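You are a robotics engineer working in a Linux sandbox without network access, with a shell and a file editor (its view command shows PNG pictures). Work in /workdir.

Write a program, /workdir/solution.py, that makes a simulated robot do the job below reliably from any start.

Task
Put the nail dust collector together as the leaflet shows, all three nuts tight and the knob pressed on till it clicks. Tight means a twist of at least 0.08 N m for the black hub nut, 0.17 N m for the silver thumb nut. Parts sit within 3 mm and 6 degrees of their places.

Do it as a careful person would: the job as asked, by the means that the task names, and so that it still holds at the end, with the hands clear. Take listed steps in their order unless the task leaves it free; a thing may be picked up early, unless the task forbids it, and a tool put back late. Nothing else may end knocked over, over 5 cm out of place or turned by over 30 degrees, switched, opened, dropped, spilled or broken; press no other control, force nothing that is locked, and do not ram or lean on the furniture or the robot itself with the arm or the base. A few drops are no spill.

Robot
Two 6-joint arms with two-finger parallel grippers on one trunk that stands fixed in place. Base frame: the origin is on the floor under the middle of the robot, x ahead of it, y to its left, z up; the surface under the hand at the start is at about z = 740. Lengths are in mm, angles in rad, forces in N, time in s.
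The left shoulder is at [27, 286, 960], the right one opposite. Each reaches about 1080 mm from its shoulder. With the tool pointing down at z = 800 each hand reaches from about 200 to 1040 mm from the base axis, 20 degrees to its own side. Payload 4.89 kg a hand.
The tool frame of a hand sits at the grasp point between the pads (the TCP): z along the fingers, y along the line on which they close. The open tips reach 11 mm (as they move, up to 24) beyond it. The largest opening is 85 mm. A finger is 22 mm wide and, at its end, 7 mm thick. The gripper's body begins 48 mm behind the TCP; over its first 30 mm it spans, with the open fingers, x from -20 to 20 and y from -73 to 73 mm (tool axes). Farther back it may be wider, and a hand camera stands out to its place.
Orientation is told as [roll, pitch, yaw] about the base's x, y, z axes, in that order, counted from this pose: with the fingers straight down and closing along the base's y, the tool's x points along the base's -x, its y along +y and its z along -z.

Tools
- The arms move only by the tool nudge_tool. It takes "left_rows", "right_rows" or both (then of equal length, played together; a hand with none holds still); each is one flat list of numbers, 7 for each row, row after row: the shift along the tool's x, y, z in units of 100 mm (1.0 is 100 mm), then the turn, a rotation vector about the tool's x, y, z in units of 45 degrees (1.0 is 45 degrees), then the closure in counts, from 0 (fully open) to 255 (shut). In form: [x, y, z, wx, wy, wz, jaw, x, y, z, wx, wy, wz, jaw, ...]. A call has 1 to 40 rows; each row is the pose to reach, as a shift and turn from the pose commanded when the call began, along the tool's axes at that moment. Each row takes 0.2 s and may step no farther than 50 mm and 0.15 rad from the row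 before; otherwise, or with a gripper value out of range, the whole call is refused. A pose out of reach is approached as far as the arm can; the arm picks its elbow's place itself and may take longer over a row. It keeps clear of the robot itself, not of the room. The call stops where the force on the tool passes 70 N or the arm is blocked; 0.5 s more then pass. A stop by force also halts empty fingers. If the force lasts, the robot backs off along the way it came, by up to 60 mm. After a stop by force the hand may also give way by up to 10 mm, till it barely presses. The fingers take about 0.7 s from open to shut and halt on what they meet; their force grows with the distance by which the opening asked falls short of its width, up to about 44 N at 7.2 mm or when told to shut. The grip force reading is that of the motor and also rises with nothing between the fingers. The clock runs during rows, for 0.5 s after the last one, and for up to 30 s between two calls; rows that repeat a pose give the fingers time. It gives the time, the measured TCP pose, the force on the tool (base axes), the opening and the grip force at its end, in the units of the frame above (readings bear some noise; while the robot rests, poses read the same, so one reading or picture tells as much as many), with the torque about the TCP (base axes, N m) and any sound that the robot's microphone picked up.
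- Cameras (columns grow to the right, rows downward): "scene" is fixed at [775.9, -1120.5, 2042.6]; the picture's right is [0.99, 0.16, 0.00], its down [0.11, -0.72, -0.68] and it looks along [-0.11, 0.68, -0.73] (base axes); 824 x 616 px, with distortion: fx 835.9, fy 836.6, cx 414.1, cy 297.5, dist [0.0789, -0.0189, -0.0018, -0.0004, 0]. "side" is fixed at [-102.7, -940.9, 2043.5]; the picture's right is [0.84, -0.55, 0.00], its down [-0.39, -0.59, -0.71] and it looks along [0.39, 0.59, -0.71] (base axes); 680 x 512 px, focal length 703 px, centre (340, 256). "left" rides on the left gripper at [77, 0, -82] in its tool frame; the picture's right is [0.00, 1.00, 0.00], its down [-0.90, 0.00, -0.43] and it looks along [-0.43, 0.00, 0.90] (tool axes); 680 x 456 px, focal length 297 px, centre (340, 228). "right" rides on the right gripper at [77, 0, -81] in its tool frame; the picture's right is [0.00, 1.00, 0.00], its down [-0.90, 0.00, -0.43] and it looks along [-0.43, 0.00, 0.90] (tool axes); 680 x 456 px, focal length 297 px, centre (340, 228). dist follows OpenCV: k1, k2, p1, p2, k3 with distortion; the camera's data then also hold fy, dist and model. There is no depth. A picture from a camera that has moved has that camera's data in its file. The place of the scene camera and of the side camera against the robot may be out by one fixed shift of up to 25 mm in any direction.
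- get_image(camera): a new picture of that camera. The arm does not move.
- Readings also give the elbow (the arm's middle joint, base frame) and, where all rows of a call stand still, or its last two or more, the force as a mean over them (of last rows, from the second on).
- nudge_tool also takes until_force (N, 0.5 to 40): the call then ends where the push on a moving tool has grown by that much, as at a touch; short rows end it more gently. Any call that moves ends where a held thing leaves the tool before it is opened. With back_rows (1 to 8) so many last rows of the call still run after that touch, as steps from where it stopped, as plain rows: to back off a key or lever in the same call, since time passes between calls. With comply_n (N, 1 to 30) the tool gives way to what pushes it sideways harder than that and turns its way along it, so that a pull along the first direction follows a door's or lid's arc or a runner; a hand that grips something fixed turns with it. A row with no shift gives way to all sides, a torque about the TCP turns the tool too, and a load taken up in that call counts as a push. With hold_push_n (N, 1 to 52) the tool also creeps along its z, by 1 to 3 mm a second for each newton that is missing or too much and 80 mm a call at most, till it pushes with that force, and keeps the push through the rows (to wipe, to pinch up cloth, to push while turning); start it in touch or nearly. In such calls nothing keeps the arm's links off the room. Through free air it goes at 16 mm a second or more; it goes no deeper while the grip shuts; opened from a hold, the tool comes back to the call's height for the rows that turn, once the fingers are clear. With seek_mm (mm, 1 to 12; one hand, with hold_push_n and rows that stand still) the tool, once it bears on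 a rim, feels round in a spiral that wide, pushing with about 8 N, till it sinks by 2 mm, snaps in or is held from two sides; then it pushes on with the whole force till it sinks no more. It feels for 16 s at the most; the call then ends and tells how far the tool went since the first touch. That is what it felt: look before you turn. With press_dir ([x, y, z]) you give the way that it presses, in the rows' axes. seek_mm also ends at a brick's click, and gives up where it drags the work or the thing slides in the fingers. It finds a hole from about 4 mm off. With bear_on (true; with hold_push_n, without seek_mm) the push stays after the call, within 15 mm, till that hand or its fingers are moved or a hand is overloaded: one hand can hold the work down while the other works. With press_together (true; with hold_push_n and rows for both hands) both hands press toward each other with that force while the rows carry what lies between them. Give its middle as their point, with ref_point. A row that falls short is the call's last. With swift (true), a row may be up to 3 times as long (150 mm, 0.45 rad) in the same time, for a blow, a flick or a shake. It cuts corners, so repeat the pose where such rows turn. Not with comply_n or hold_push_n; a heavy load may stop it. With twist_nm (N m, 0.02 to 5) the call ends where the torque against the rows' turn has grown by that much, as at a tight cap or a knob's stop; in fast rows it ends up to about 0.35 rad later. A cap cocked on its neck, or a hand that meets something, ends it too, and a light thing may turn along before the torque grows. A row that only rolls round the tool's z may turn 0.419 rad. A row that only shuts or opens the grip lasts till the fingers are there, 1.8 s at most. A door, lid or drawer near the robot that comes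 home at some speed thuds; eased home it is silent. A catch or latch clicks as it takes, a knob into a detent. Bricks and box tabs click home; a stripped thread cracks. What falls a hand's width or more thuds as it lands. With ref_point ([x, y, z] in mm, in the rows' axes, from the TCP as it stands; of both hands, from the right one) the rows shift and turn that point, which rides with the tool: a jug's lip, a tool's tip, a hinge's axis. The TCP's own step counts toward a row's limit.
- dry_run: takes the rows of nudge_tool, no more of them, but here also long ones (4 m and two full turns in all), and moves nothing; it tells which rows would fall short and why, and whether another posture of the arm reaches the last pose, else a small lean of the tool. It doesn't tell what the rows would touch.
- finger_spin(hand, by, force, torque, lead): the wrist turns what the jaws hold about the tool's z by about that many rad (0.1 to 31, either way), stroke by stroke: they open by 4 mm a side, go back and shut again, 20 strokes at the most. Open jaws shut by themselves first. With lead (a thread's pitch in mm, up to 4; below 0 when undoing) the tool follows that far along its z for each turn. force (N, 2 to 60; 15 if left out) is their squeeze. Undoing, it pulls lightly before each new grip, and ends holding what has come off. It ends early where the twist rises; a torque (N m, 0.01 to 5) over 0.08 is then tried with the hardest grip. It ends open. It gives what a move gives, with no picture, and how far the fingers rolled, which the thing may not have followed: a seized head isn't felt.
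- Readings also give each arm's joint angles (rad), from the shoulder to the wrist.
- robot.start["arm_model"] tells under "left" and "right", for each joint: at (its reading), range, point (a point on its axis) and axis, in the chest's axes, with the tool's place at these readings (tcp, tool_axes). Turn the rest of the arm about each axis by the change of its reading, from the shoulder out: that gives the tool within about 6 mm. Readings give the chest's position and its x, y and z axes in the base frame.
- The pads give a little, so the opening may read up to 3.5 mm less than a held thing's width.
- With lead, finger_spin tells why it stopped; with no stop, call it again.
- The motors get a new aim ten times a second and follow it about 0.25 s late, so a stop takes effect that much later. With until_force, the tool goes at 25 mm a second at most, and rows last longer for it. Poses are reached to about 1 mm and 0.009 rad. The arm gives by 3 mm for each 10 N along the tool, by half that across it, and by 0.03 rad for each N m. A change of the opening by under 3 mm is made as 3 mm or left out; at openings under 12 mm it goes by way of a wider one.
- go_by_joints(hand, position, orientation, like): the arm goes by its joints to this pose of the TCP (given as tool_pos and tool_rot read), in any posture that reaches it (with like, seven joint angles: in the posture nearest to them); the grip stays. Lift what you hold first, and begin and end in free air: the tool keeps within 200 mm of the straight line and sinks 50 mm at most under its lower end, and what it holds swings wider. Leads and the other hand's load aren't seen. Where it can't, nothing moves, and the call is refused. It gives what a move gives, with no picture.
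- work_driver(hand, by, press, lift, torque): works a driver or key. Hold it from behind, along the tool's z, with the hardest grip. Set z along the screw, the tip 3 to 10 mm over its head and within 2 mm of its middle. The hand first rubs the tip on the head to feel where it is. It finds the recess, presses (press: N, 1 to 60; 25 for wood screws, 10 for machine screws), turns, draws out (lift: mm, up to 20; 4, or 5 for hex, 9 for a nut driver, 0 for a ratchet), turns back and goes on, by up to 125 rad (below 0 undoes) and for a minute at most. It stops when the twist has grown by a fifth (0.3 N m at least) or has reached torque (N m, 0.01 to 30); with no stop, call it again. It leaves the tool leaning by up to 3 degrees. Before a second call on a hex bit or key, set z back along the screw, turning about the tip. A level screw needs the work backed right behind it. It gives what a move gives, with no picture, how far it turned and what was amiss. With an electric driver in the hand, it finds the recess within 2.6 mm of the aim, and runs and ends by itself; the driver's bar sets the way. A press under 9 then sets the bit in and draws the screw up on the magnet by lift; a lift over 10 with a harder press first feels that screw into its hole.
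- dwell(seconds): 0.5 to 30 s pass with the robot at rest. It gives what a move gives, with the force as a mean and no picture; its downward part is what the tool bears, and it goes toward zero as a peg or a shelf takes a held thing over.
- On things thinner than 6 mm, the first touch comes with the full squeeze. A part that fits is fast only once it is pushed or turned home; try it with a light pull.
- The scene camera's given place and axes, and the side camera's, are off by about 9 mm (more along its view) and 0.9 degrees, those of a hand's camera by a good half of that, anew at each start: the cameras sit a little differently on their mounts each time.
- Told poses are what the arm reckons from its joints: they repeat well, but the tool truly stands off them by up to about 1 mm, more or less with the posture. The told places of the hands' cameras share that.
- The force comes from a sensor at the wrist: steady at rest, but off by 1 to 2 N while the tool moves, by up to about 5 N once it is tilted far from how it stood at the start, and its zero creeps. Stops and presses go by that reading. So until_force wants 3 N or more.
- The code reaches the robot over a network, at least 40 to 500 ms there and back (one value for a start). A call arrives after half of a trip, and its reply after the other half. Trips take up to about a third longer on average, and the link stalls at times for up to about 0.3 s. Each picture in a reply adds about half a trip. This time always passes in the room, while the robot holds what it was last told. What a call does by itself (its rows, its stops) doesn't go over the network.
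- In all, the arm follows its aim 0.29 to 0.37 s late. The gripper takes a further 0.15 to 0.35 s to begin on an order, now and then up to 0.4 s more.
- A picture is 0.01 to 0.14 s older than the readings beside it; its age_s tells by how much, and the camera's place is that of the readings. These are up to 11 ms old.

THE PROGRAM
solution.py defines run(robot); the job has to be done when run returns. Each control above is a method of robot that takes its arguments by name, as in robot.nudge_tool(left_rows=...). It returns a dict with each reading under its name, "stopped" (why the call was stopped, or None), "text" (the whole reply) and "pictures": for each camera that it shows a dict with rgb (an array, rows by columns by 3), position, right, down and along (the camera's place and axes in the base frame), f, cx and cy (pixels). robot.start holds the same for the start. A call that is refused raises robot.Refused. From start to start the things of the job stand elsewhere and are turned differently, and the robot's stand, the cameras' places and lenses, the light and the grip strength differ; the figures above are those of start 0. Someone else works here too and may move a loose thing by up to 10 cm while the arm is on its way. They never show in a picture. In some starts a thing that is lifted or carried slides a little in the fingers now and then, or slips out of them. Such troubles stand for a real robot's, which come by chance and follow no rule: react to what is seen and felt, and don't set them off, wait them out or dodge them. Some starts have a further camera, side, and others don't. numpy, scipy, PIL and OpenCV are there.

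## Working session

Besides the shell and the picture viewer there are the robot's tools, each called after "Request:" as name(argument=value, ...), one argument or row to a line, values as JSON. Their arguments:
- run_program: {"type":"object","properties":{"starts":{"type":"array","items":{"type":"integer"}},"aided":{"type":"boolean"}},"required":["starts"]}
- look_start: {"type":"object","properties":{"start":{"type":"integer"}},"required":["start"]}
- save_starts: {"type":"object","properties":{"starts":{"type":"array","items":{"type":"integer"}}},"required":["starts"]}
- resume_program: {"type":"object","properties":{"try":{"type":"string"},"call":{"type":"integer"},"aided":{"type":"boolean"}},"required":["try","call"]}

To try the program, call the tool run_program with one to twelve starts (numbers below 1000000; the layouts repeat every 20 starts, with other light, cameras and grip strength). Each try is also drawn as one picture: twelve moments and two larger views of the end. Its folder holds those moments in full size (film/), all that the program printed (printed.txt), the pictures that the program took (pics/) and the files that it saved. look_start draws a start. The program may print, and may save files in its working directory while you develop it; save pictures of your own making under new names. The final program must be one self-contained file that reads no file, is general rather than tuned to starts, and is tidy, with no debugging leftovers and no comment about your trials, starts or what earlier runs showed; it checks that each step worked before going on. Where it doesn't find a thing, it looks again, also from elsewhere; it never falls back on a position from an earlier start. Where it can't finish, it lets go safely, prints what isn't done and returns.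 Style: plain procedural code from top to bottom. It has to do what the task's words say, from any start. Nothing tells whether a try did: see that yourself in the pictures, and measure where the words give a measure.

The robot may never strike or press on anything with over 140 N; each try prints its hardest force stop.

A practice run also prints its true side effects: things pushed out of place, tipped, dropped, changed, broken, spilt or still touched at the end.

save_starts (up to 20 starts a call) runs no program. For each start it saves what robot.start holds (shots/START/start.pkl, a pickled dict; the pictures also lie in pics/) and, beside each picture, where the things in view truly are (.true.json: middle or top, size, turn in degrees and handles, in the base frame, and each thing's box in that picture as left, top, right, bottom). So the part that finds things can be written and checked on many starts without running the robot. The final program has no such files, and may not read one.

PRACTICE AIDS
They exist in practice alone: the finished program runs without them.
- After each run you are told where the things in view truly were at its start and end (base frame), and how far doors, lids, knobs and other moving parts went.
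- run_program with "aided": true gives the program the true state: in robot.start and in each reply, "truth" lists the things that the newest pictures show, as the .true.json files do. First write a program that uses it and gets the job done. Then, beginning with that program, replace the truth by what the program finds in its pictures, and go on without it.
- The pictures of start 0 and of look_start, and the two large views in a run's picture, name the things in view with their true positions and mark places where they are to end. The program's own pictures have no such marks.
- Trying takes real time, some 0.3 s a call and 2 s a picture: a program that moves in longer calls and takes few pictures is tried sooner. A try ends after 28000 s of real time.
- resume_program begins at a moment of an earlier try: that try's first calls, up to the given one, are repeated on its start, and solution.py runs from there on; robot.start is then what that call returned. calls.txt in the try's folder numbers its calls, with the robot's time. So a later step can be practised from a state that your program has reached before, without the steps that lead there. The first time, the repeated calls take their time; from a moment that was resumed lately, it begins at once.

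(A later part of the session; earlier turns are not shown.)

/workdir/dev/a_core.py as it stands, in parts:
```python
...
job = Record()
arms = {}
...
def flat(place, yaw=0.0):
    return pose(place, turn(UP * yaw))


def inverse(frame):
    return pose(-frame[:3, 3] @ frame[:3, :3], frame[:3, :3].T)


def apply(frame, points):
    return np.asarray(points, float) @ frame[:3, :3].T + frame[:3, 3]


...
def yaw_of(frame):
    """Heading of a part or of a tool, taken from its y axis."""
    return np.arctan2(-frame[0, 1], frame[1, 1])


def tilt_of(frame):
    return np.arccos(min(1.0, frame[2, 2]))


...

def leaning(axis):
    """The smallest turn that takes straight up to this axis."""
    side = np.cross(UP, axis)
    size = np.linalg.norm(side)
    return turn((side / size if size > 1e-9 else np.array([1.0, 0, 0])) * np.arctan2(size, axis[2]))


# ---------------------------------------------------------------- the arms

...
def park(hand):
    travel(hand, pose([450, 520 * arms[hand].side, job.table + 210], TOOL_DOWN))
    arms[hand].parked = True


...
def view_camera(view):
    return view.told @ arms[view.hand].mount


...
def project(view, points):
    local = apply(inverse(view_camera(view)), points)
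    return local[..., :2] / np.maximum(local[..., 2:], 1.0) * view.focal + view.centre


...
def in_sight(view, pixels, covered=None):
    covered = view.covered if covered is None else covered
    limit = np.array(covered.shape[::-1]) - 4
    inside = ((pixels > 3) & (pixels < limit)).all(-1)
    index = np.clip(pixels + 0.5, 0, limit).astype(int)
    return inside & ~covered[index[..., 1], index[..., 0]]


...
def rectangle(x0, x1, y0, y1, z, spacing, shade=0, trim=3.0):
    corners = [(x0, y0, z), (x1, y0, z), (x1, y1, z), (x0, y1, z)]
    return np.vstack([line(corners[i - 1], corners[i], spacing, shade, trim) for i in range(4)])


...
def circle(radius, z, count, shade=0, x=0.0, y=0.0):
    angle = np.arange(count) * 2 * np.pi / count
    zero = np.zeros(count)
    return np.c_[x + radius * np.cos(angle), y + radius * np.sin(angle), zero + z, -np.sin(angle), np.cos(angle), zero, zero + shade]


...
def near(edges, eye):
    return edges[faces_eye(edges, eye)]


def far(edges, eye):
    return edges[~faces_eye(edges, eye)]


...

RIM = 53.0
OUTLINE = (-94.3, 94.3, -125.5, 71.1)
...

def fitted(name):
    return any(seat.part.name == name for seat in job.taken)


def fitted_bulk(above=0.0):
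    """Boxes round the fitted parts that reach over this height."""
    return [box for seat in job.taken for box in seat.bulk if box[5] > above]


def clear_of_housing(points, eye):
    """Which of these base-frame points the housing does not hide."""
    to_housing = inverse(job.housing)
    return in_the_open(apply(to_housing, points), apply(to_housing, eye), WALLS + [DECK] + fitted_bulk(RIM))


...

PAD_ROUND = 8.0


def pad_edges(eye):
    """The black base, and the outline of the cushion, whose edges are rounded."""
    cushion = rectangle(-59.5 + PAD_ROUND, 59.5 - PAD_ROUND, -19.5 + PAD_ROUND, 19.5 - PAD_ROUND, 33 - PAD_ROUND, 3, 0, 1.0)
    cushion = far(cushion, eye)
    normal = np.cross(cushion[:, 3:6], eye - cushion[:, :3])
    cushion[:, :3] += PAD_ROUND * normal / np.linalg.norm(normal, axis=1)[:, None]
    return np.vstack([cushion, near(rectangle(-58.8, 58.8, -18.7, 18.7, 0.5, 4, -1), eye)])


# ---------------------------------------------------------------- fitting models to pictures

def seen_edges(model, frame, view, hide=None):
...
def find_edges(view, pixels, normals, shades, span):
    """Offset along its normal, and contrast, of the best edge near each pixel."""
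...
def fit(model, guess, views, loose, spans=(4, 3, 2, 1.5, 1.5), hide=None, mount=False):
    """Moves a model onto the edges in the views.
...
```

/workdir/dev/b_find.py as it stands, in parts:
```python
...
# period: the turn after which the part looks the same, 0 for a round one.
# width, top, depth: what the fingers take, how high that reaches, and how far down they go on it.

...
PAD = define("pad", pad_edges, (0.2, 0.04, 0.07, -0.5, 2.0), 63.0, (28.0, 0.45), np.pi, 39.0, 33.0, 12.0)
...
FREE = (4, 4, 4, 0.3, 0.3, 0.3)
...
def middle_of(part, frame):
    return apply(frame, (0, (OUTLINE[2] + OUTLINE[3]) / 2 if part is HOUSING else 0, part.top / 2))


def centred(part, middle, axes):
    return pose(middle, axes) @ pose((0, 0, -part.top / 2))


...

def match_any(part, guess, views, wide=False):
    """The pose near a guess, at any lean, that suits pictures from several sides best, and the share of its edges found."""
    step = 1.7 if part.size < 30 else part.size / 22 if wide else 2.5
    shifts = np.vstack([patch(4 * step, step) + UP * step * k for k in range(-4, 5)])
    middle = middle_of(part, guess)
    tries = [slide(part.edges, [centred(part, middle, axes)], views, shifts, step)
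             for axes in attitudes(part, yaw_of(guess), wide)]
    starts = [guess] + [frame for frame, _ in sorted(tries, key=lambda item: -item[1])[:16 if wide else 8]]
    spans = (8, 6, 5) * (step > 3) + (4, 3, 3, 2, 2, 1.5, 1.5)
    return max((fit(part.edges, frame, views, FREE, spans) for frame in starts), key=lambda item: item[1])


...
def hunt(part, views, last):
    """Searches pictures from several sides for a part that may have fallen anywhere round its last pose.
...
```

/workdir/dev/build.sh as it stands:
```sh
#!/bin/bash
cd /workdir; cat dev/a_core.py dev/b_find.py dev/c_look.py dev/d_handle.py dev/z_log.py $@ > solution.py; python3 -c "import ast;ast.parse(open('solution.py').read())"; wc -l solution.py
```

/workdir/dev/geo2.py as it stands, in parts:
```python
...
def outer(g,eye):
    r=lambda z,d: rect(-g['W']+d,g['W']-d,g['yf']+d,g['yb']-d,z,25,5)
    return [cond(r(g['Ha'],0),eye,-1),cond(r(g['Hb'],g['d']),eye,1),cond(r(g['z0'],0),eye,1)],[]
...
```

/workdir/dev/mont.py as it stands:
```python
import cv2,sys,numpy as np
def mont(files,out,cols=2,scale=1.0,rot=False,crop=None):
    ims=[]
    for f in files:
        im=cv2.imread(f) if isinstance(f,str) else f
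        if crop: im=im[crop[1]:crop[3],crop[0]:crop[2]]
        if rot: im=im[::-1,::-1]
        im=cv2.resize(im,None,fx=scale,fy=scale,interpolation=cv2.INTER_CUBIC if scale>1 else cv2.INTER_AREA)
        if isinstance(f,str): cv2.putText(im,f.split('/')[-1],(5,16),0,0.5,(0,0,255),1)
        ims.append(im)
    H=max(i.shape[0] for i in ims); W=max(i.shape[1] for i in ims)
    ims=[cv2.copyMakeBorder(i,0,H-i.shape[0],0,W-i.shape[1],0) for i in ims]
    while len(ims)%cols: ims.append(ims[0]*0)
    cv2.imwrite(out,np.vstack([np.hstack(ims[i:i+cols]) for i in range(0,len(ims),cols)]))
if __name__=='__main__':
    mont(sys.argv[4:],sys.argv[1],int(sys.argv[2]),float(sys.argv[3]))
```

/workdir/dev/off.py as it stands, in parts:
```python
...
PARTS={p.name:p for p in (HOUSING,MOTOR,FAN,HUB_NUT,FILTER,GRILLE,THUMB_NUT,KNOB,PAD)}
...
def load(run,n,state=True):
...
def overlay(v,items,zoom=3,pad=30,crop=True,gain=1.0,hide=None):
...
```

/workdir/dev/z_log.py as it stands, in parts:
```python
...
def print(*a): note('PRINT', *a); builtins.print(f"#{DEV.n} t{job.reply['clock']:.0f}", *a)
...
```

```bash
cd /workdir; python3 - <<'E'
import pickle,numpy as np
for i,c in enumerate(pickle.load(open('dev/cases.pkl','rb'))): print(i,c['run'][9:],c['ns'],c['part'],c['last'][:3,3].round(),c['centre'],c['yaw'],c['tilt'])
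E
ls shots | tr '\n' ' '; python3 - <<'E'
import json,glob
for s in range(20):
    seen={}
    for f in glob.glob(f'/workdir/shots/{s}/**/*.true.json',recursive=True):
        d=json.load(open(f)); d=d.get('things',d) if isinstance(d,dict) else d
        for t in d: seen[t['name'],tuple(t.get('centre',t.get('top',[]))) ]=t
    print(s,' '.join(f"{k[0].split()[-1]}({k[1][0]:.0f},{k[1][1]:.0f}"+(f" T{t['tilt']:.0f}" if t.get('tilt',0)>3 else '')+")" for k,t in sorted(seen.items()) if k[0].split()[-1] in('housing','motor','wheel','nut','filter','grille','knob','pad')))
E
```

```text
0 1005 [45, 47, 49, 51, 53, 55, 57] motor [602.  26. 846.] [577.  -3. 811.] -90.0 10
1 1005 [71, 73, 75, 77, 79, 81, 83] motor [593.  21. 845.] [582.  -6. 814.] -66.0 0
2 1005 [125, 127, 129, 131, 133, 138, 140] fan [636.  86. 847.] [637.  86. 770.] -13.0 0
3 1005 [186, 188, 190, 192, 194, 196, 198] hub nut [636.  86. 846.] [648. 134. 774.] 51.0 170
4 1007 [45, 47, 49, 51, 53] motor [624.   3. 844.] [598. -28. 768.] -61.0 0
5 1007 [67, 69, 71, 73, 75] motor [643.  26. 844.] [616.  -7. 768.] -61.0 0
6 1007 [115, 117, 119, 121, 123, 125, 127] fan [762. 172. 845.] [756. 136. 802.] -38.0 43
7 1007 [183, 185, 187, 189, 191, 193, 195] fan [763. 171. 846.] [771. 155. 782.] 175.0 36
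8 1007 [271, 273, 275, 277, 279, 281, 283] hub nut [754. 149. 845.] [741. 105. 800.] 110.0 0
9 1007 [297, 299, 301, 303, 305, 313, 315] hub nut [763. 172. 846.] [763. 173. 791.] 102.0 0
10 1008 [44, 46, 48, 50, 52, 54, 56] motor [648. -38. 847.] [659. -64. 764.] 169.0 12
11 1008 [70, 72, 74, 76, 78, 80, 82] motor [651. -22. 846.] [651. -96. 761.] -162.0 123
12 1011 [44, 46, 48, 50, 52, 54, 56] motor [595. -22. 846.] [572. -88. 758.] 88.0 104
13 2001 [49, 51, 53, 55, 57] filter [819. 288. 845.] [838. 353. 758.] -96.0 0
14 2001 [124, 126, 128, 130, 132, 134, 136] grille [703. 155. 845.] [675. 217. 793.] -59.0 23
15 2002 [49, 51, 53, 55, 57, 59, 61] filter [646.  79. 846.] [683. 163. 804.] -21.0 0
16 2002 [125, 127, 129, 131, 133, 138, 140] grille [645.  79. 846.] [646.  79. 823.] -17.0 0
17 2002 [161, 163, 165, 167, 169] thumb nut [ 714. -184.  845.] [ 714. -218.  755.] 176.0 0
18 2002 [184, 186, 188, 190, 192, 200, 202] thumb nut [721.  56. 846.] [721.  57. 830.] 172.0 0
19 2002 [224, 226, 228, 230, 232, 234, 236] thumb nut [570. 102. 846.] [579.  82. 830.] 20.0 90
20 2004 [49, 51, 53, 55, 57, 59, 61] filter [725. 150. 846.] [875. 188. 777.] -90.0 24
21 2016 [49, 51, 53, 55, 57] filter [683. 286. 845.] [707. 348. 758.] -94.0 0
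22 2016 [99, 101, 103, 105, 107, 112, 114] grille [621. 155. 846.] [622. 155. 823.] -99.0 0
23 2016 [140, 142, 144, 146, 148, 150, 152] thumb nut [643. 160. 846.] [649. 114. 824.] 96.0 0
24 2016 [166, 168, 170, 172, 174, 176, 178] thumb nut [633. 233. 846.] [641. 186. 824.] 101.0 0
25 2016 [193, 195, 197, 199, 201, 203, 206] thumb nut [633. 232. 846.] [614. 217. 824.] -126.0 0
26 3004 [44, 46, 48, 50, 52, 54, 56] knob [623. -50. 845.] [ 672. -165.  756.] 17.0 180
27 3004 [113, 115, 117, 119, 121, 123, 125] knob [615. 104. 846.] [618.  84. 802.] 149.0 0
28 3004 [195, 197, 199, 201, 203, 205, 207] pad [775.  29. 845.] [781. -12. 770.] 3.0 5
29 3004 [221, 223, 225, 227, 229, 231, 233] pad [635. 193. 846.] [635. 193. 803.] 79.0 0
30 3005 [68, 70, 72, 74, 76, 78, 80] knob [663. -91. 846.] [664. -64. 748.] 168.0 180
31 3005 [160, 162, 164, 166, 168, 170, 172] knob [549. -41. 845.] [394. -52. 753.] 151.0 90
32 3005 [242, 244, 246, 248, 250, 252, 254] pad [594.  -5. 846.] [607. -10. 810.] -14.0 0
33 3005 [268, 270, 272, 274, 276] pad [594.  -5. 846.] [594.  -2. 807.] -9.0 11
34 3018 [65, 67, 69, 71, 73, 75, 77] knob [ 654. -148.  846.] [ 641. -190.  770.] 159.0 0
35 3018 [92, 94, 96, 98, 100, 102, 104] knob [ 666. -109.  845.] [ 663. -124.  754.] 121.0 34
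36 3018 [174, 176, 178, 180, 183] pad [ 765. -128.  844.] [ 756. -126.  764.] -168.0 15
37 3019 [68, 70, 72, 74, 76, 78, 80] knob [686.  72. 847.] [681.  42. 802.] -99.0 0
38 3019 [94, 96, 98, 100, 102, 104, 106] knob [686.  72. 846.] [701. -12. 800.] -20.0 90
39 3019 [180, 182, 184, 186, 188, 190, 192] pad [700. -18. 846.] [720. -64. 810.] -83.0 0
40 3019 [206, 208, 210, 212, 214] pad [700. -19. 846.] [699. -19. 803.] -81.0 0
0 1 10 11 12 13 14 15 16 17 18 19 2 20 21 22 23 24 25 26 27 28 29 3 30 31 32 33 34 35 36 37 38 39 4 5 6 7 8 9 0 nut(528,-233) housing(646,42) motor(527,-129) wheel(650,-150) grille(566,333) filter(722,328) nut(617,-274) nut(653,-354) knob(561,-282) pad(733,-165)
1 nut(660,-170) housing(726,46) motor(645,-123) wheel(750,-150) grille(625,328) filter(840,360) nut(700,-266) nut(748,-347) knob(643,-303) pad(833,-165)
2 nut(612,-124) housing(654,105) motor(595,-73) wheel(700,-100) grille(632,345) filter(788,345) nut(671,-188) nut(711,-303) knob(582,-186) pad(783,-115)
3 nut(595,-240) housing(670,-4) motor(597,-184) wheel(700,-200) grille(623,286) filter(787,269) nut(660,-327) nut(697,-387) knob(582,-285) pad(783,-215)
4 nut(625,-151) housing(699,156) motor(617,-80) wheel(750,-50) grille(632,408) filter(838,395) nut(722,-170) nut(799,-168) knob(633,-205) pad(871,-75 T9)
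5 nut(547,-304 T90) housing(631,61) motor(522,-117) wheel(650,-150) grille(519,325) filter(734,302) nut(605,-253) nut(737,-345) knob(615,-299 T26) pad(733,-165)
6 nut(620,-306) housing(694,-40) motor(645,-223) wheel(732,-247) grille(648,168) filter(827,205) nut(705,-353) nut(778,-357) knob(645,-353) pad(835,-224)
7 nut(597,-107) housing(737,172) motor(577,-53) wheel(692,-48) grille(569,433) filter(776,404) nut(668,-158) nut(741,-169) knob(574,-203) pad(803,-164)
8 nut(634,-307 T51) housing(645,61) motor(653,-179) wheel(751,-158) grille(621,319) filter(841,314) nut(707,-262) nut(840,-273) knob(618,-243) pad(874,-153 T8)
9 nut(595,-240) housing(684,-1) motor(611,-170) wheel(700,-200) grille(599,293) filter(786,257) nut(681,-291) nut(782,-316) knob(602,-324) pad(783,-215)
10 nut(567,-213) housing(652,67) motor(595,-123) wheel(700,-150) grille(599,324) filter(788,295) nut(655,-253) nut(753,-242) knob(616,-171) pad(823,-120 T8)
11 nut(614,-303 T90) housing(599,38) motor(545,-123) wheel(650,-150) grille(517,298) filter(730,277) nut(600,-243) nut(693,-272) knob(536,-186) pad(733,-165)
12 nut(648,-208) housing(691,55) motor(645,-123) wheel(750,-150) grille(672,341) filter(861,381) nut(703,-229) nut(778,-337) knob(645,-253) pad(833,-165)
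13 nut(533,-177) housing(539,51) motor(545,-123) wheel(650,-150) grille(568,301) filter(723,314) nut(605,-253) nut(699,-279) knob(529,-286) pad(733,-165)
14 nut(545,-140) housing(599,96) motor(545,-73) wheel(650,-100) grille(535,445) filter(736,363) nut(616,-217) nut(720,-229) knob(545,-203) pad(733,-115)
15 nut(552,-302) housing(647,47) motor(545,-123) wheel(650,-150) grille(520,322) filter(738,295) nut(605,-253) nut(654,-332) knob(543,-184) pad(765,-144 T14)
16 nut(545,-90) housing(648,151) motor(545,-23) wheel(650,-50) grille(516,447) filter(738,395) nut(618,-137) nut(691,-206) knob(623,-186) pad(754,-90)
17 nut(528,-303) housing(618,73) motor(539,-132) wheel(639,-112) grille(524,291) filter(713,305) nut(574,-253) nut(743,-253) knob(544,-194) pad(775,-154 T14)
18 nut(615,-286) housing(734,-2) motor(645,-173) wheel(750,-200) grille(627,300) filter(830,293) nut(722,-325) nut(743,-384) knob(626,-350 T23) pad(833,-215)
19 nut(595,-240) housing(627,-5) motor(595,-173) wheel(700,-200) grille(616,279) filter(776,245) nut(655,-303) nut(762,-325) knob(574,-349 T26) pad(783,-215)
```

```bash
cd /workdir; cat > dev/t15.py <<'E'
exec(open('/workdir/dev/off.py').read())
C=pickle.load(open('/workdir/dev/cases.pkl','rb'))
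ims=[]
for i in (40,32):
    c=C[i]
    for n in c['ns'][:3]:
        v=load(c['run'],n); T=centred(PAD,c['centre']+[0,0,0.0],flat((0,0,0),np.radians(c['yaw']))[:3,:3])
        im=overlay(v,[(PAD.edges,T)],3,25); ims.append(cv2.resize(im,None,fx=480/max(im.shape),fy=480/max(im.shape)))
mont(ims,'/workdir/dev/m1.png',3,1)
E
python3 dev/t15.py
```

```text
(no output)
```

View /workdir/dev/m1.png

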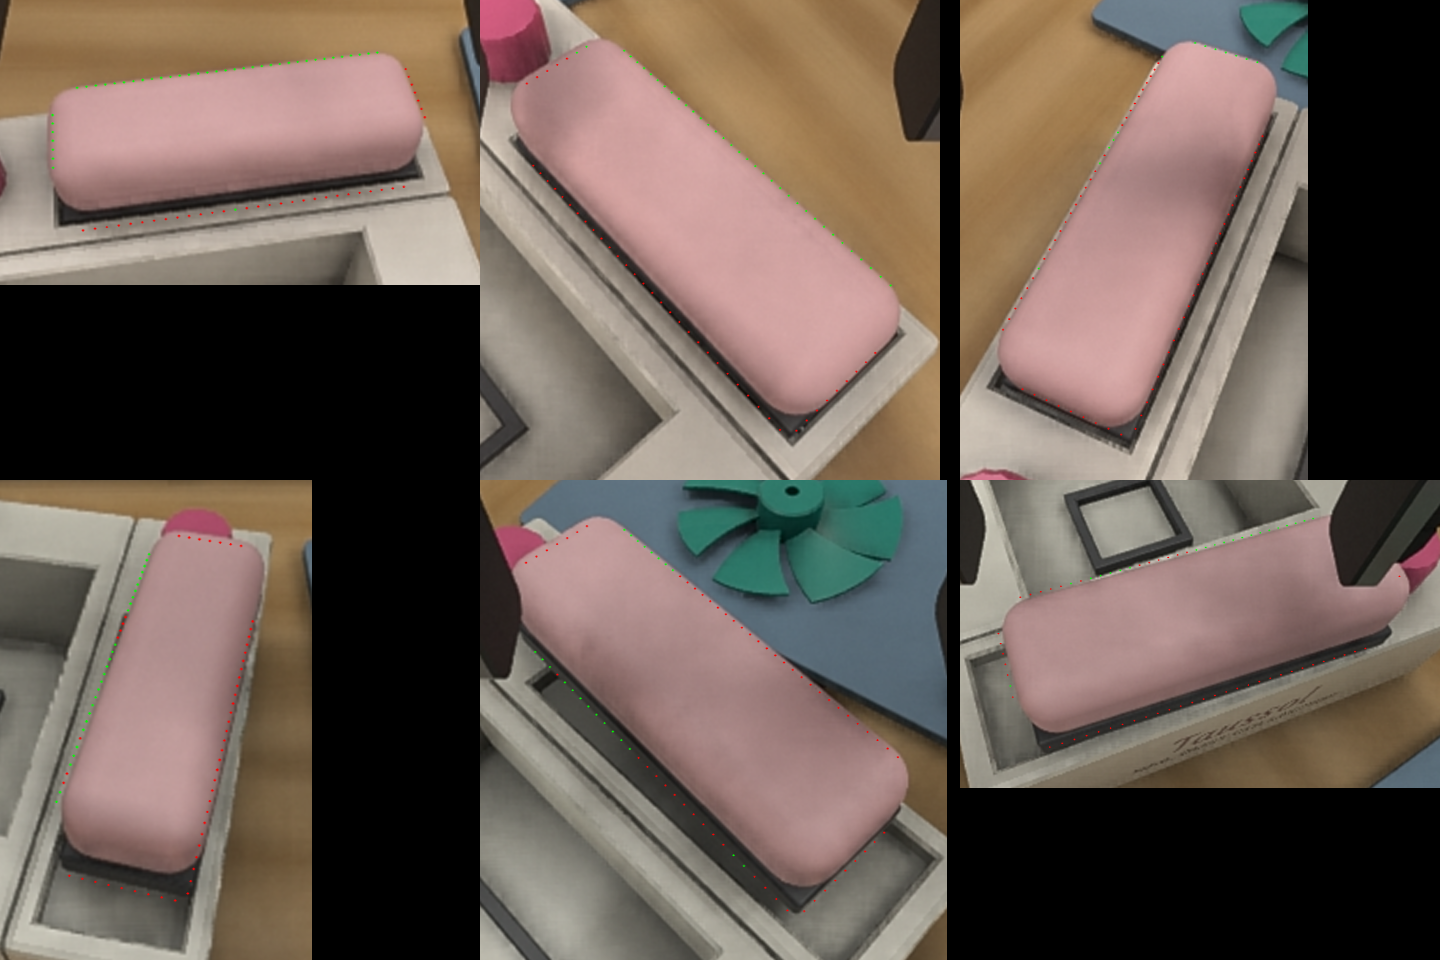

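```bash
cd /workdir; cp -r dev dev_bak1; python3 - <<'E'
import re
p='dev/a_core.py'; s=open(p).read()
old=s[s.index("RIM = 53.0"):s.index("def fitted(name):")]
new='''def walls(outer, inner, top):
    """The four boxes between two rectangles."""
    return [(outer[0], inner[0], *outer[2:], -50, top), (inner[1], outer[1], *outer[2:], -50, top),
            (*outer[:2], outer[2], inner[2], -50, top), (*outer[:2], inner[3], outer[3], -50, top)]


RIM = 53.0
OUTLINE = (-94.3, 94.3, -125.5, 71.1)
WELL = 60.5
RECESS = (-85.3, 36.8, -118.5, -77.1)
STUD_X = 78.7
STUD_TOP = 88.0
STEM = (66.5, -98.0)
STEM_TOP = 63.0
FILTER_FLOOR = 54.0
GRILLE_FLOOR = 74.0
WALLS = walls((*OUTLINE[:2], RECESS[3], OUTLINE[3]), (-WELL, WELL) * 2, RIM)
DECK = walls((*OUTLINE[:3], -WELL), RECESS, RIM) + [(*OUTLINE[:3], -WELL, -50, 47)]
BODY = [*WALLS, *DECK, (*OUTLINE, -50, 8), *walls((-26.2, 26.2) * 2, (-20.8, 20.8) * 2, 13),
        (STEM[0] - 4, STEM[0] + 4, STEM[1] - 4, STEM[1] + 4, -50, STEM_TOP), *[(x - 4, x + 4, -4, 4, -50, STUD_TOP) for x in (-STUD_X, STUD_X)]]


'''
s=s.replace(old,new)
s=s.replace("WALLS + [DECK] + fitted_bulk(RIM))","WALLS + DECK + fitted_bulk(RIM))")
old=s[s.index("PAD_ROUND = 8.0"):s.index("# ---------------------------------------------------------------- fitting models")]
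new='''def pad_edges(eye):
    """The foot of the black base, and the outline of the cushion: a box whose edges are rounded by 8 mm."""
    top, bottom = (rectangle(-51.5, 51.5, -11.5, 11.5, z, 3, 0, 1.0) for z in (25, PAD_LOW))
    cushion = np.vstack([far(top, eye), near(bottom, eye)])
    normal = np.cross(cushion[:, 3:6], eye - cushion[:, :3])
    cushion[:, :3] += 8 * normal / np.linalg.norm(normal, axis=1)[:, None]
    return np.vstack([cushion, near(rectangle(-58.8, 58.8, -18.7, 18.7, 0.5, 4, -1), eye)])
PAD_LOW = 14


'''
s=s.replace(old,new)
old=s[s.index("def leaning(axis):"):s.index("# ---------------------------------------------------------------- the arms")]
s=s.replace(old,"")
s=s.replace("520 * arms[hand].side","480 * arms[hand].side")
open(p,'w').write(s)
E
cat > dev/t16.py <<'E'
exec(open('/workdir/dev/off.py').read())
C=pickle.load(open('/workdir/dev/cases.pkl','rb'))
for low in (11,12,13,14,15,16):
    PAD_LOW=low; out=[]
    for i in (28,29,32,33,36,39,40):
        c=C[i]; V=[load(c['run'],n) for n in c['ns'][:3]]
        T=centred(PAD,c['centre'],flat((0,0,0),np.radians(c['yaw']))[:3,:3])
        T,s=fit(PAD.edges,T,V,FREE,(6,4,3,3,2,2,1.5,1.5)); out.append(f"{s:.2f} z{middle_of(PAD,T)[2]-c['centre'][2]:+.1f} t{np.degrees(tilt_of(T)):.0f}/{c['tilt']}")
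    print(low,' | '.join(out))
E
python3 dev/t16.py
```

```text
11 0.64 z-0.3 t5/5 | 0.81 z-0.1 t24/0 | 0.77 z+0.4 t4/0 | 0.62 z+0.6 t16/11 | 0.45 z-1.4 t4/15 | 0.67 z-0.5 t2/0 | 0.77 z-0.5 t10/0
12 0.65 z-0.3 t5/5 | 0.81 z+1.2 t17/0 | 0.63 z+0.9 t6/0 | 0.67 z+1.2 t17/11 | 0.45 z-1.3 t5/15 | 0.77 z-0.6 t5/0 | 0.57 z+0.2 t21/0
13 0.65 z-0.2 t5/5 | 0.79 z+1.3 t14/0 | 0.69 z+0.9 t6/0 | 0.73 z+0.8 t17/11 | 0.50 z-0.8 t4/15 | 0.64 z-0.4 t5/0 | 0.80 z+0.7 t13/0
14 0.85 z+0.0 t6/5 | 0.83 z+1.0 t11/0 | 0.80 z+0.8 t5/0 | 0.72 z+0.4 t16/11 | 0.59 z-1.0 t11/15 | 0.78 z+0.1 t4/0 | 0.90 z+0.6 t9/0
15 0.88 z-0.1 t6/5 | 0.70 z+1.2 t7/0 | 0.84 z+0.4 t5/0 | 0.77 z-0.1 t14/11 | 0.61 z-1.0 t10/15 | 0.89 z+0.4 t2/0 | 0.81 z+0.5 t5/0
16 0.76 z-0.4 t5/5 | 0.65 z+1.3 t6/0 | 0.84 z+0.2 t4/0 | 0.76 z-0.5 t11/11 | 0.56 z-1.0 t9/15 | 0.91 z+0.6 t1/0 | 0.81 z+0.6 t1/0
```

```bash
cd /workdir; cat > dev/t17.py <<'E'
exec(open('/workdir/dev/off.py').read())
C=pickle.load(open('/workdir/dev/cases.pkl','rb'))
P=np.array([59.5,19.5,33,7.5,8,8,58.8,18.7])
def model(eye,P,part=None):
    hx,hy,zt,zb,rt,rb,bx,by=P
    top=far(rectangle(-51.5,51.5,-11.5,11.5,0,3,0,1.0),eye); bot=near(rectangle(-51.5,51.5,-11.5,11.5,0,3,0,1.0),eye)
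    out=[]
    for e,r,z in ((top,rt,zt-rt),(bot,rb,zb+rb)):
        e[:,0]*=(hx-r)/51.5; e[:,1]*=(hy-r)/11.5; e[:,2]=z
        n=np.cross(e[:,3:6],eye-e[:,:3]); e[:,:3]+=r*n/np.linalg.norm(n,axis=1)[:,None]; out.append(e)
    b=near(rectangle(-58.8,58.8,-18.7,18.7,0.5,4,-1),eye); b[:,0]*=bx/58.8; b[:,1]*=by/18.7
    return np.vstack(out+[b])
sets=[]
for i in (29,32,39,40):
    c=C[i]; V=[load(c['run'],n) for n in c['ns']]; T=centred(PAD,c['centre'],flat((0,0,0),np.radians(c['yaw']))[:3,:3])
    sets.append([c['run'],c['ns'],V,T])
for it,span in enumerate((4,3,2,2,1.5,1.5)):
    J=[];R=[];W=[]
    for k,S in enumerate(sets):
        load(S[0],S[1][0]); V=S[2]
        for v in V:
            T=S[3]; cam=view_camera(v)[:3,3]; eye=apply(inverse(T),cam)
            e=model(eye,P); pts=apply(T,e[:,:3]); px=project(v,pts); tg=project(v,apply(T,e[:,:3]+.1*e[:,3:6]))-px
            nr=np.c_[-tg[:,1],tg[:,0]]; nr/=np.linalg.norm(nr,axis=1)[:,None]
            keep=in_sight(v,px)&clear_of_housing(pts,cam)
            if keep.sum()<5: continue
            o,c=find_edges(v,px[keep],nr[keep],e[keep,6],span)
            cols=np.zeros((keep.sum(),8+16))
            for j in range(8):
                Q=P.copy();Q[j]+=.01; cols[:,j]=np.sum((project(v,apply(T,model(eye,Q)[:,:3]))-px)*nr,1)[keep]/.01
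            for j in range(4):
                d=np.zeros(4);d[j]=.01; T2=T@flat(d[:3],d[3]/50); cols[:,8+4*k+j]=np.sum((project(v,apply(T2,e[:,:3]))-px)*nr,1)[keep]/.01
            J.append(cols);R.append(o);W.append(np.clip((c-2.5)/8,0,1))
    J=np.vstack(J);R=np.concatenate(R);W=np.concatenate(W);x=np.zeros(24)
    pri=np.r_[[.5]*8,[.3,.3,4,.3]*4]
    for _ in range(5):
        w=W/(1+((R-J@x)/(span/3))**2); x=np.linalg.solve(J.T@(J*w[:,None])+np.diag(pri**2),J.T@(w*R))
    P+=x[:8]
    for k,S in enumerate(sets): d=x[8+4*k:12+4*k]; S[3]=S[3]@flat(d[:3],d[3]/50)
    print(P,np.mean(np.abs(R-J@x)<.9),[round(S[3][2,3],1) for S in sets])
E
python3 dev/t17.py; python3 -c "
import json,glob
d=json.load(open(glob.glob('/workdir/shots/0/**/*scene*.true.json',recursive=True)[0])); d=d.get('things',d) if isinstance(d,dict) else d
for t in d: print(t['name'],t.get('size'))"
```

```text
[60.06 19.74 33.12  7.3   8.95  9.05 59.72 19.28] 0.7330623306233063 [787.3, 794.0, 794.3, 787.0]
[60.14 19.78 32.9   6.56  9.42  9.57 59.94 19.46] 0.7665167762020062 [787.8, 794.4, 794.7, 787.5]
[60.17 19.81 32.96  6.13  9.95  9.92 59.88 19.5 ] 0.7914937759336099 [788.0, 794.6, 795.0, 787.7]
[60.18 19.82 32.9   5.87 10.16 10.05 59.89 19.55] 0.7979937737806987 [788.2, 794.8, 795.2, 787.9]
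[60.17 19.81 32.82  5.8  10.17 10.01 59.88 19.56] 0.8087828492392808 [788.3, 794.9, 795.3, 788.0]
[60.17 19.81 32.73  5.73 10.17  9.99 59.88 19.59] 0.8073331027326185 [788.4, 794.9, 795.4, 788.1]
collector housing [188.0, 196.0, 88.0]
fan motor [40.0, 40.0, 41.0]
fan wheel [103.0, 104.0, 16.0]
pleated filter [184.0, 134.0, 20.0]
grille [184.0, 134.0, 18.0]
wrist pad [119.0, 39.0, 33.0]
black hub nut [22.0, 22.0, 13.0]
silver thumb nut [25.0, 25.0, 14.0]
silver thumb nut [25.0, 25.0, 14.0]
speed knob [26.0, 26.0, 17.0]
parts board [210.0, 260.0, 8.0]
parts board [210.0, 320.0, 8.0]
dust collector leaflet [420.0, 193.0, 265.0]
```

```bash
cd /workdir; python3 - <<'E'
p='dev/a_core.py'; s=open(p).read()
old=s[s.index("def pad_edges(eye):"):s.index("# ---------------------------------------------------------------- fitting models")]
new='''def pad_edges(eye):
    """The foot of the black base, and the outline of the cushion: a box whose edges are rounded by 10 mm."""
    top, bottom = (rectangle(-50.1, 50.1, -9.7, 9.7, z, 3, 0, 1.0) for z in (23.6, 16.6))
    cushion = np.vstack([far(top, eye), near(bottom, eye)])
    normal = np.cross(cushion[:, 3:6], eye - cushion[:, :3])
    cushion[:, :3] += 10.1 * normal / np.linalg.norm(normal, axis=1)[:, None]
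    return np.vstack([cushion, near(rectangle(-59.6, 59.6, -19.3, 19.3, 0.8, 4, -1), eye)])


'''
s=s.replace(old,new); open(p,'w').write(s)
E
sed -i 's/for low in (11,12,13,14,15,16):/for low in (3,7):/; s/c\[.ns.\]\[:3\]/c["ns"][:low]/' dev/t16.py; python3 dev/t16.py
```

```text
3 0.91 z-0.2 t6/5 | 0.76 z+1.2 t5/0 | 0.84 z+0.5 t1/0 | 0.78 z-0.1 t11/11 | 0.81 z-0.3 t15/15 | 0.92 z+0.6 t0/0 | 0.91 z+0.6 t1/0
7 0.88 z+0.2 t5/5 | 0.72 z+1.0 t4/0 | 0.88 z+0.5 t1/0 | 0.82 z-0.2 t11/11 | 0.85 z-0.0 t16/15 | 0.82 z+0.9 t0/0 | 0.92 z+0.6 t1/0
```

```bash
cd /workdir; python3 - <<'E'
p='dev/b_find.py'; s=open(p).read()
old=s[s.index("# width, top, depth:"):s.index("LEVEL = ")]
new='''# hull: points on the part's outside.
# width, top, depth: what the fingers take, how high that reaches, and how far down they go on it.

def define(name, edges, colour, size, face, period, hull=None, width=0.0, top=0.0, depth=0.0):
    return Record(name=name, edges=edges, colour=colour, size=size, face=face, period=period, hull=hull, width=width, top=top, depth=depth)


def slab(x, y, *heights):
    return np.vstack([rectangle(-x, x, -y, y, z, 12, 0, 0)[:, :3] for z in heights])


def rings(*pairs):
    return np.vstack([circle(radius, z, 16)[:, :3] for radius, z in pairs])


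BOARD_TOP = 8.0
WOOD = (0.2, -0.33, 0.08, -0.9, 2.0)
BOARD = (-0.15, 0.13, 0.07, -0.8, 2.0)
HOUSING = define("housing", assembly_edges, (0.0, 0.0, 0.06, -0.2, 2.0), 135.0, (RIM, 0.75), 2 * np.pi)
MOTOR = define("motor", motor_edges, (0.0, 0.02, 0.06, -0.4, 2.0), 29.0, (14.0, 0.75), np.pi / 2,
               np.vstack([slab(20, 20, 0, 14), slab(2, 2, 41)]), 40.0, 14.0, 9.0)
FAN = define("fan", fan_edges, (-0.85, -0.07, 0.3, -1.0, 2.0), 53.0, (14.0, 0.65), 0.0,
             rings((15, 0), (51, 4), (51, 11), (15, 16)), 30.0, 16.0, 5.0)
HUB_NUT = define("hub nut", hub_nut_edges, (0.0, 0.0, 0.12, -9.0, -0.5), 12.0, (12.0, 0.8), 0.0,
                 rings((8, 0), (11, 4), (11, 13)), 22.0, 13.0, 8.0)
FILTER = define("filter", filter_edges, (0.0, 0.02, 0.07, -1.2, 0.0), 114.0, (20.0, 0.5), np.pi,
                slab(92, 67, 0, 20), 12.0, 20.0, 9.0)
GRILLE = define("grille", grille_edges, (0.18, -0.58, 0.09, -0.8, 2.0), 114.0, (3.0, 0.25), np.pi,
                np.vstack([slab(92, 67, 0, 3), slab(5, 18, 18)]), 11.0, 18.0, 10.0)
THUMB_NUT = define("thumb nut", thumb_nut_edges, (0.04, -0.04, 0.085, -1.2, 2.0), 13.5, (13.0, 0.8), 0.0,
                   rings((8, 0), (12.3, 4), (12.3, 14)), 24.6, 14.0, 9.0)
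KNOB = define("knob", knob_edges, (0.72, 0.33, 0.2, -1.6, 2.0), 15.0, (15.0, 0.9), 0.0,
              rings((13, 0), (13, 17)), 26.0, 17.0, 11.0)
PAD = define("pad", pad_edges, (0.2, 0.04, 0.07, -0.5, 2.0), 63.0, (28.0, 0.45), np.pi,
             np.vstack([slab(59.5, 19.5, 0, 25), slab(52, 12, 33)]), 39.0, 33.0, 12.0)

'''
s=s.replace(old,new)
s=s.replace('''    return max((fit(part.edges, frame, views, FREE, spans) for frame in starts), key=lambda item: item[1])
''','''    return best_fit(part, starts, views, spans)
''')
s=s.replace('''def match_any(''','''def depth_in(points, boxes):
    """How deep the deepest of these points lies in a box of the housing's frame; below 0, how far all stay clear."""
    local, boxes = apply(inverse(job.housing), points)[:, None], np.array(boxes)
    return np.minimum(local - boxes[:, 0::2], boxes[:, 1::2] - local).min(2).max()


def resting(part, frame):
    """From 0 to 1, how well the part can rest at this pose: neither sunk into something nor afloat."""
    points = apply(frame, part.hull)
    lowest = points[:, 2].min() - job.table
    sunk = max(depth_in(points, BODY + fitted_bulk(45)), -lowest)
    afloat = min(-depth_in(points, BODY + fitted_bulk()), lowest - BOARD_TOP)
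    return max(0.75, 1 - 0.03 * max(0, afloat - 3)) / (1 + (max(0, sunk - 2) / 5) ** 2)


def best_fit(part, starts, views, spans=(4, 3, 2, 1.5, 1.5)):
    """Fits the part from each of these poses.  Gives the likeliest pose and its merit."""
    fits = [fit(part.edges, start, views, FREE, spans) for start in starts]
    return max(((frame, support * resting(part, frame)) for frame, support in fits), key=lambda item: item[1])


def match_any(''')
open(p,'w').write(s)
E
cat > dev/t18.py <<'E'
exec(open('/workdir/dev/off.py').read())
C=pickle.load(open('/workdir/dev/cases.pkl','rb'))
a=sys.argv[1:]; verbose='-v' in a; a=[x for x in a if x!='-v']
if not verbose: trace=lambda *a:None
ids=eval(a[0]) if a else range(len(C))
def centre(part,T):
    h=part.hull; return apply(T,(0,0,(h[:,2].max()+h[:,2].min())/2))
for i in ids:
    c=C[i]; part=PARTS[c['part']]; V=[load(c['run'],n) for n in c['ns'][:3]]; job.misses=[]; t=time.time()
    T,s=hunt(part,V,c['last']); e=np.linalg.norm(centre(part,T)-c['centre']); dt=np.degrees(tilt_of(T))-c['tilt']
    print('OK ' if e<4 and abs(dt)<10 else 'BAD',i,c['part'],c['centre'],c['tilt'],'=>',centre(part,T).round(),f"tilt {np.degrees(tilt_of(T)):.0f} merit {s:.2f} rest {resting(part,T):.2f} {time.time()-t:.0f}s",flush=True)
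E
(python3 dev/t18.py "range(0,41,2)" > /tmp/a.txt 2>&1 &  python3 dev/t18.py "range(1,41,2)" > /tmp/b.txt 2>&1; wait); cat /tmp/a.txt /tmp/b.txt | sort -k2 -n
```

```text
OK  0 motor [577.  -3. 811.] 10 => [577.  -4. 812.] tilt 11 merit 0.97 rest 1.00 32s
OK  1 motor [582.  -6. 814.] 0 => [582.  -6. 815.] tilt 0 merit 1.00 rest 1.00 32s
OK  2 fan [637.  86. 770.] 0 => [637.  86. 770.] tilt 5 merit 0.96 rest 1.00 1s
OK  3 hub nut [648. 134. 774.] 170 => [648. 135. 774.] tilt 174 merit 0.86 rest 1.00 3s
OK  4 motor [598. -28. 768.] 0 => [597. -29. 768.] tilt 0 merit 1.12 rest 1.00 13s
OK  5 motor [616.  -7. 768.] 0 => [615.  -8. 768.] tilt 0 merit 1.11 rest 1.00 15s
OK  6 fan [756. 136. 802.] 43 => [755. 135. 801.] tilt 41 merit 0.92 rest 1.00 1s
OK  7 fan [771. 155. 782.] 36 => [771. 154. 782.] tilt 33 merit 0.99 rest 0.99 1s
OK  8 hub nut [741. 105. 800.] 0 => [739. 104. 800.] tilt 4 merit 1.00 rest 1.00 3s
OK  9 hub nut [763. 173. 791.] 0 => [762. 172. 790.] tilt 3 merit 0.96 rest 1.00 4s
OK  10 motor [659. -64. 764.] 12 => [660. -65. 765.] tilt 12 merit 1.01 rest 1.00 26s
BAD 11 motor [651. -96. 761.] 123 => [637.  27. 772.] tilt 12 merit 0.57 rest 1.00 28s
BAD 12 motor [572. -88. 758.] 104 => [617.  35. 772.] tilt 5 merit 0.60 rest 1.00 26s
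OK  13 filter [838. 353. 758.] 0 => [838. 354. 758.] tilt 0 merit 1.12 rest 1.00 8s
BAD 14 grille [675. 217. 793.] 23 => [704. 196. 775.] tilt 1 merit 0.23 rest 0.08 4s
BAD 15 filter [683. 163. 804.] 0 => [676. 145. 805.] tilt 0 merit 0.50 rest 1.00 6s
BAD 16 grille [646.  79. 823.] 0 => [643.  79. 814.] tilt 8 merit 0.81 rest 1.00 4s
OK  17 thumb nut [ 714. -218.  755.] 0 => [ 713. -219.  755.] tilt 6 merit 0.93 rest 1.00 3s
OK  18 thumb nut [721.  57. 830.] 0 => [720.  57. 831.] tilt 2 merit 1.06 rest 1.00 8s
OK  19 thumb nut [579.  82. 830.] 90 => [578.  81. 830.] tilt 87 merit 0.75 rest 1.00 7s
OK  20 filter [875. 188. 777.] 24 => [877. 187. 777.] tilt 24 merit 0.71 rest 1.00 5s
OK  21 filter [707. 348. 758.] 0 => [706. 348. 758.] tilt 0 merit 1.04 rest 1.00 5s
OK  22 grille [622. 155. 823.] 0 => [621. 155. 824.] tilt 0 merit 1.05 rest 1.00 4s
OK  23 thumb nut [649. 114. 824.] 0 => [648. 114. 824.] tilt 2 merit 1.00 rest 1.00 10s
OK  24 thumb nut [641. 186. 824.] 0 => [640. 185. 824.] tilt 1 merit 0.99 rest 1.00 8s
BAD 25 thumb nut [614. 217. 824.] 0 => [705. 194. 817.] tilt 131 merit 0.65 rest 1.00 7s
OK  26 knob [ 672. -165.  756.] 180 => [ 671. -167.  755.] tilt 180 merit 1.08 rest 1.00 3s
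OK  27 knob [618.  84. 802.] 0 => [618.  85. 803.] tilt 0 merit 1.09 rest 1.00 3s
BAD 28 pad [781. -12. 770.] 5 => [780.  -9. 775.] tilt 16 merit 0.64 rest 1.00 3s
OK  29 pad [635. 193. 803.] 0 => [635. 194. 804.] tilt 4 merit 1.01 rest 1.00 3s
OK  30 knob [664. -64. 748.] 180 => [665. -65. 749.] tilt 179 merit 1.04 rest 1.00 3s
OK  31 knob [394. -52. 753.] 90 => [394. -54. 754.] tilt 92 merit 0.95 rest 1.00 3s
OK  32 pad [607. -10. 810.] 0 => [609. -11. 811.] tilt 1 merit 1.05 rest 1.00 3s
OK  33 pad [594.  -2. 807.] 11 => [596.  -3. 807.] tilt 11 merit 0.99 rest 1.00 3s
OK  34 knob [ 641. -190.  770.] 0 => [ 641. -191.  771.] tilt 1 merit 0.77 rest 0.75 3s
OK  35 knob [ 663. -124.  754.] 34 => [ 664. -125.  754.] tilt 36 merit 1.06 rest 1.00 3s
OK  36 pad [ 756. -126.  764.] 15 => [ 757. -127.  764.] tilt 15 merit 0.98 rest 1.00 3s
OK  37 knob [681.  42. 802.] 0 => [681.  42. 803.] tilt 1 merit 1.15 rest 1.00 3s
OK  38 knob [701. -12. 800.] 90 => [701. -13. 800.] tilt 91 merit 1.01 rest 1.00 2s
OK  39 pad [720. -64. 810.] 0 => [721. -64. 811.] tilt 0 merit 1.12 rest 1.00 3s
OK  40 pad [699. -19. 803.] 0 => [699. -18. 804.] tilt 4 merit 1.12 rest 1.00 3s
```

```bash
cd /workdir; python3 dev/t18.py "[14,15,25,28]" -v; python3 - <<'E'
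exec(open('/workdir/dev/off.py').read())
C=pickle.load(open('/workdir/dev/cases.pkl','rb'))
ims=[]
for i in (11,12,14,15,25,28):
    c=C[i]; print(i,np.degrees(yaw_of(c['last'])),c['yaw'])
    for n in c['ns'][:3]:
        v=load(c['run'],n); im=np.ascontiguousarray(v.raw[:,:,::-1]); p=project(v,c['centre']); cv2.circle(im,tuple(int(x) for x in p),3,(0,0,255),1)
        ims.append(cv2.resize(im[::-1,::-1],None,fx=.7,fy=.7,interpolation=cv2.INTER_AREA))
mont(ims,'/workdir/dev/m1.png',3,1)
E
```

```text
hunt [703.1  195.1  776.23] 1.00 free 0.92 [704.13 195.4  766.35] yaw 116.2 tilt 1.5 0.03
BAD 14 grille [675. 217. 793.] 23 => [704. 196. 775.] tilt 1 merit 0.23 rest 0.08 4s
hunt [667.8  127.41 812.25] 0.91 free 0.46 [676.18 144.84 794.85] yaw 158.9 tilt 0.3 0.46
BAD 15 filter [683. 163. 804.] 0 => [676. 145. 805.] tilt 0 merit 0.50 rest 1.00 5s
hunt [708.85 198.28 818.14] 0.65 free 1.00 [710.59 193.57 821.53] yaw 83.8 tilt 131.1 0.52
hunt [714.85 190.28 812.14] 0.64 free 1.00 [713.05 191.1  817.83] yaw 83.9 tilt 128.9 0.46
hunt [708.85 148.28 812.14] 0.64 free 1.00 [705.07 152.22 819.71] yaw 83.9 tilt 128.5 0.50
hunt [690.85 166.28 794.14] 0.40 free 1.00 [686.27 160.07 800.49] yaw 70.0 tilt 48.2 0.25
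hunt [694.85 182.28 794.14] 0.38 free 1.00 [690.83 184.6  799.88] yaw 88.1 tilt 48.2 0.28
hunt [734.85 150.28 788.14] 0.33 free 0.92 [732.67 154.2  796.95] yaw 44.9 tilt 162.3 0.18
hunt [702.85 174.28 788.14] 0.33 free 1.00 [690.74 177.23 798.63] yaw 70.0 tilt 48.3 0.34
hunt [690.85 150.28 794.14] 0.32 free 1.00 [685.87 157.8  800.54] yaw 70.0 tilt 48.2 0.25
BAD 25 thumb nut [614. 217. 824.] 0 => [705. 194. 817.] tilt 131 merit 0.65 rest 1.00 7s
hunt [785.24 -17.09 763.81] 0.99 free 0.79 [777.54  -4.99 758.79] yaw 175.5 tilt 16.2 0.44
BAD 28 pad [781. -12. 770.] 5 => [780.  -9. 775.] tilt 16 merit 0.64 rest 1.00 3s
11 41.90140083496416 -162.0
12 -2.0053522829578814 88.0
14 114.40800207257308 -59.0
15 162.99482309966692 -21.0
25 134.94281881235153 -126.0
28 143.4962755717922 3.0
```

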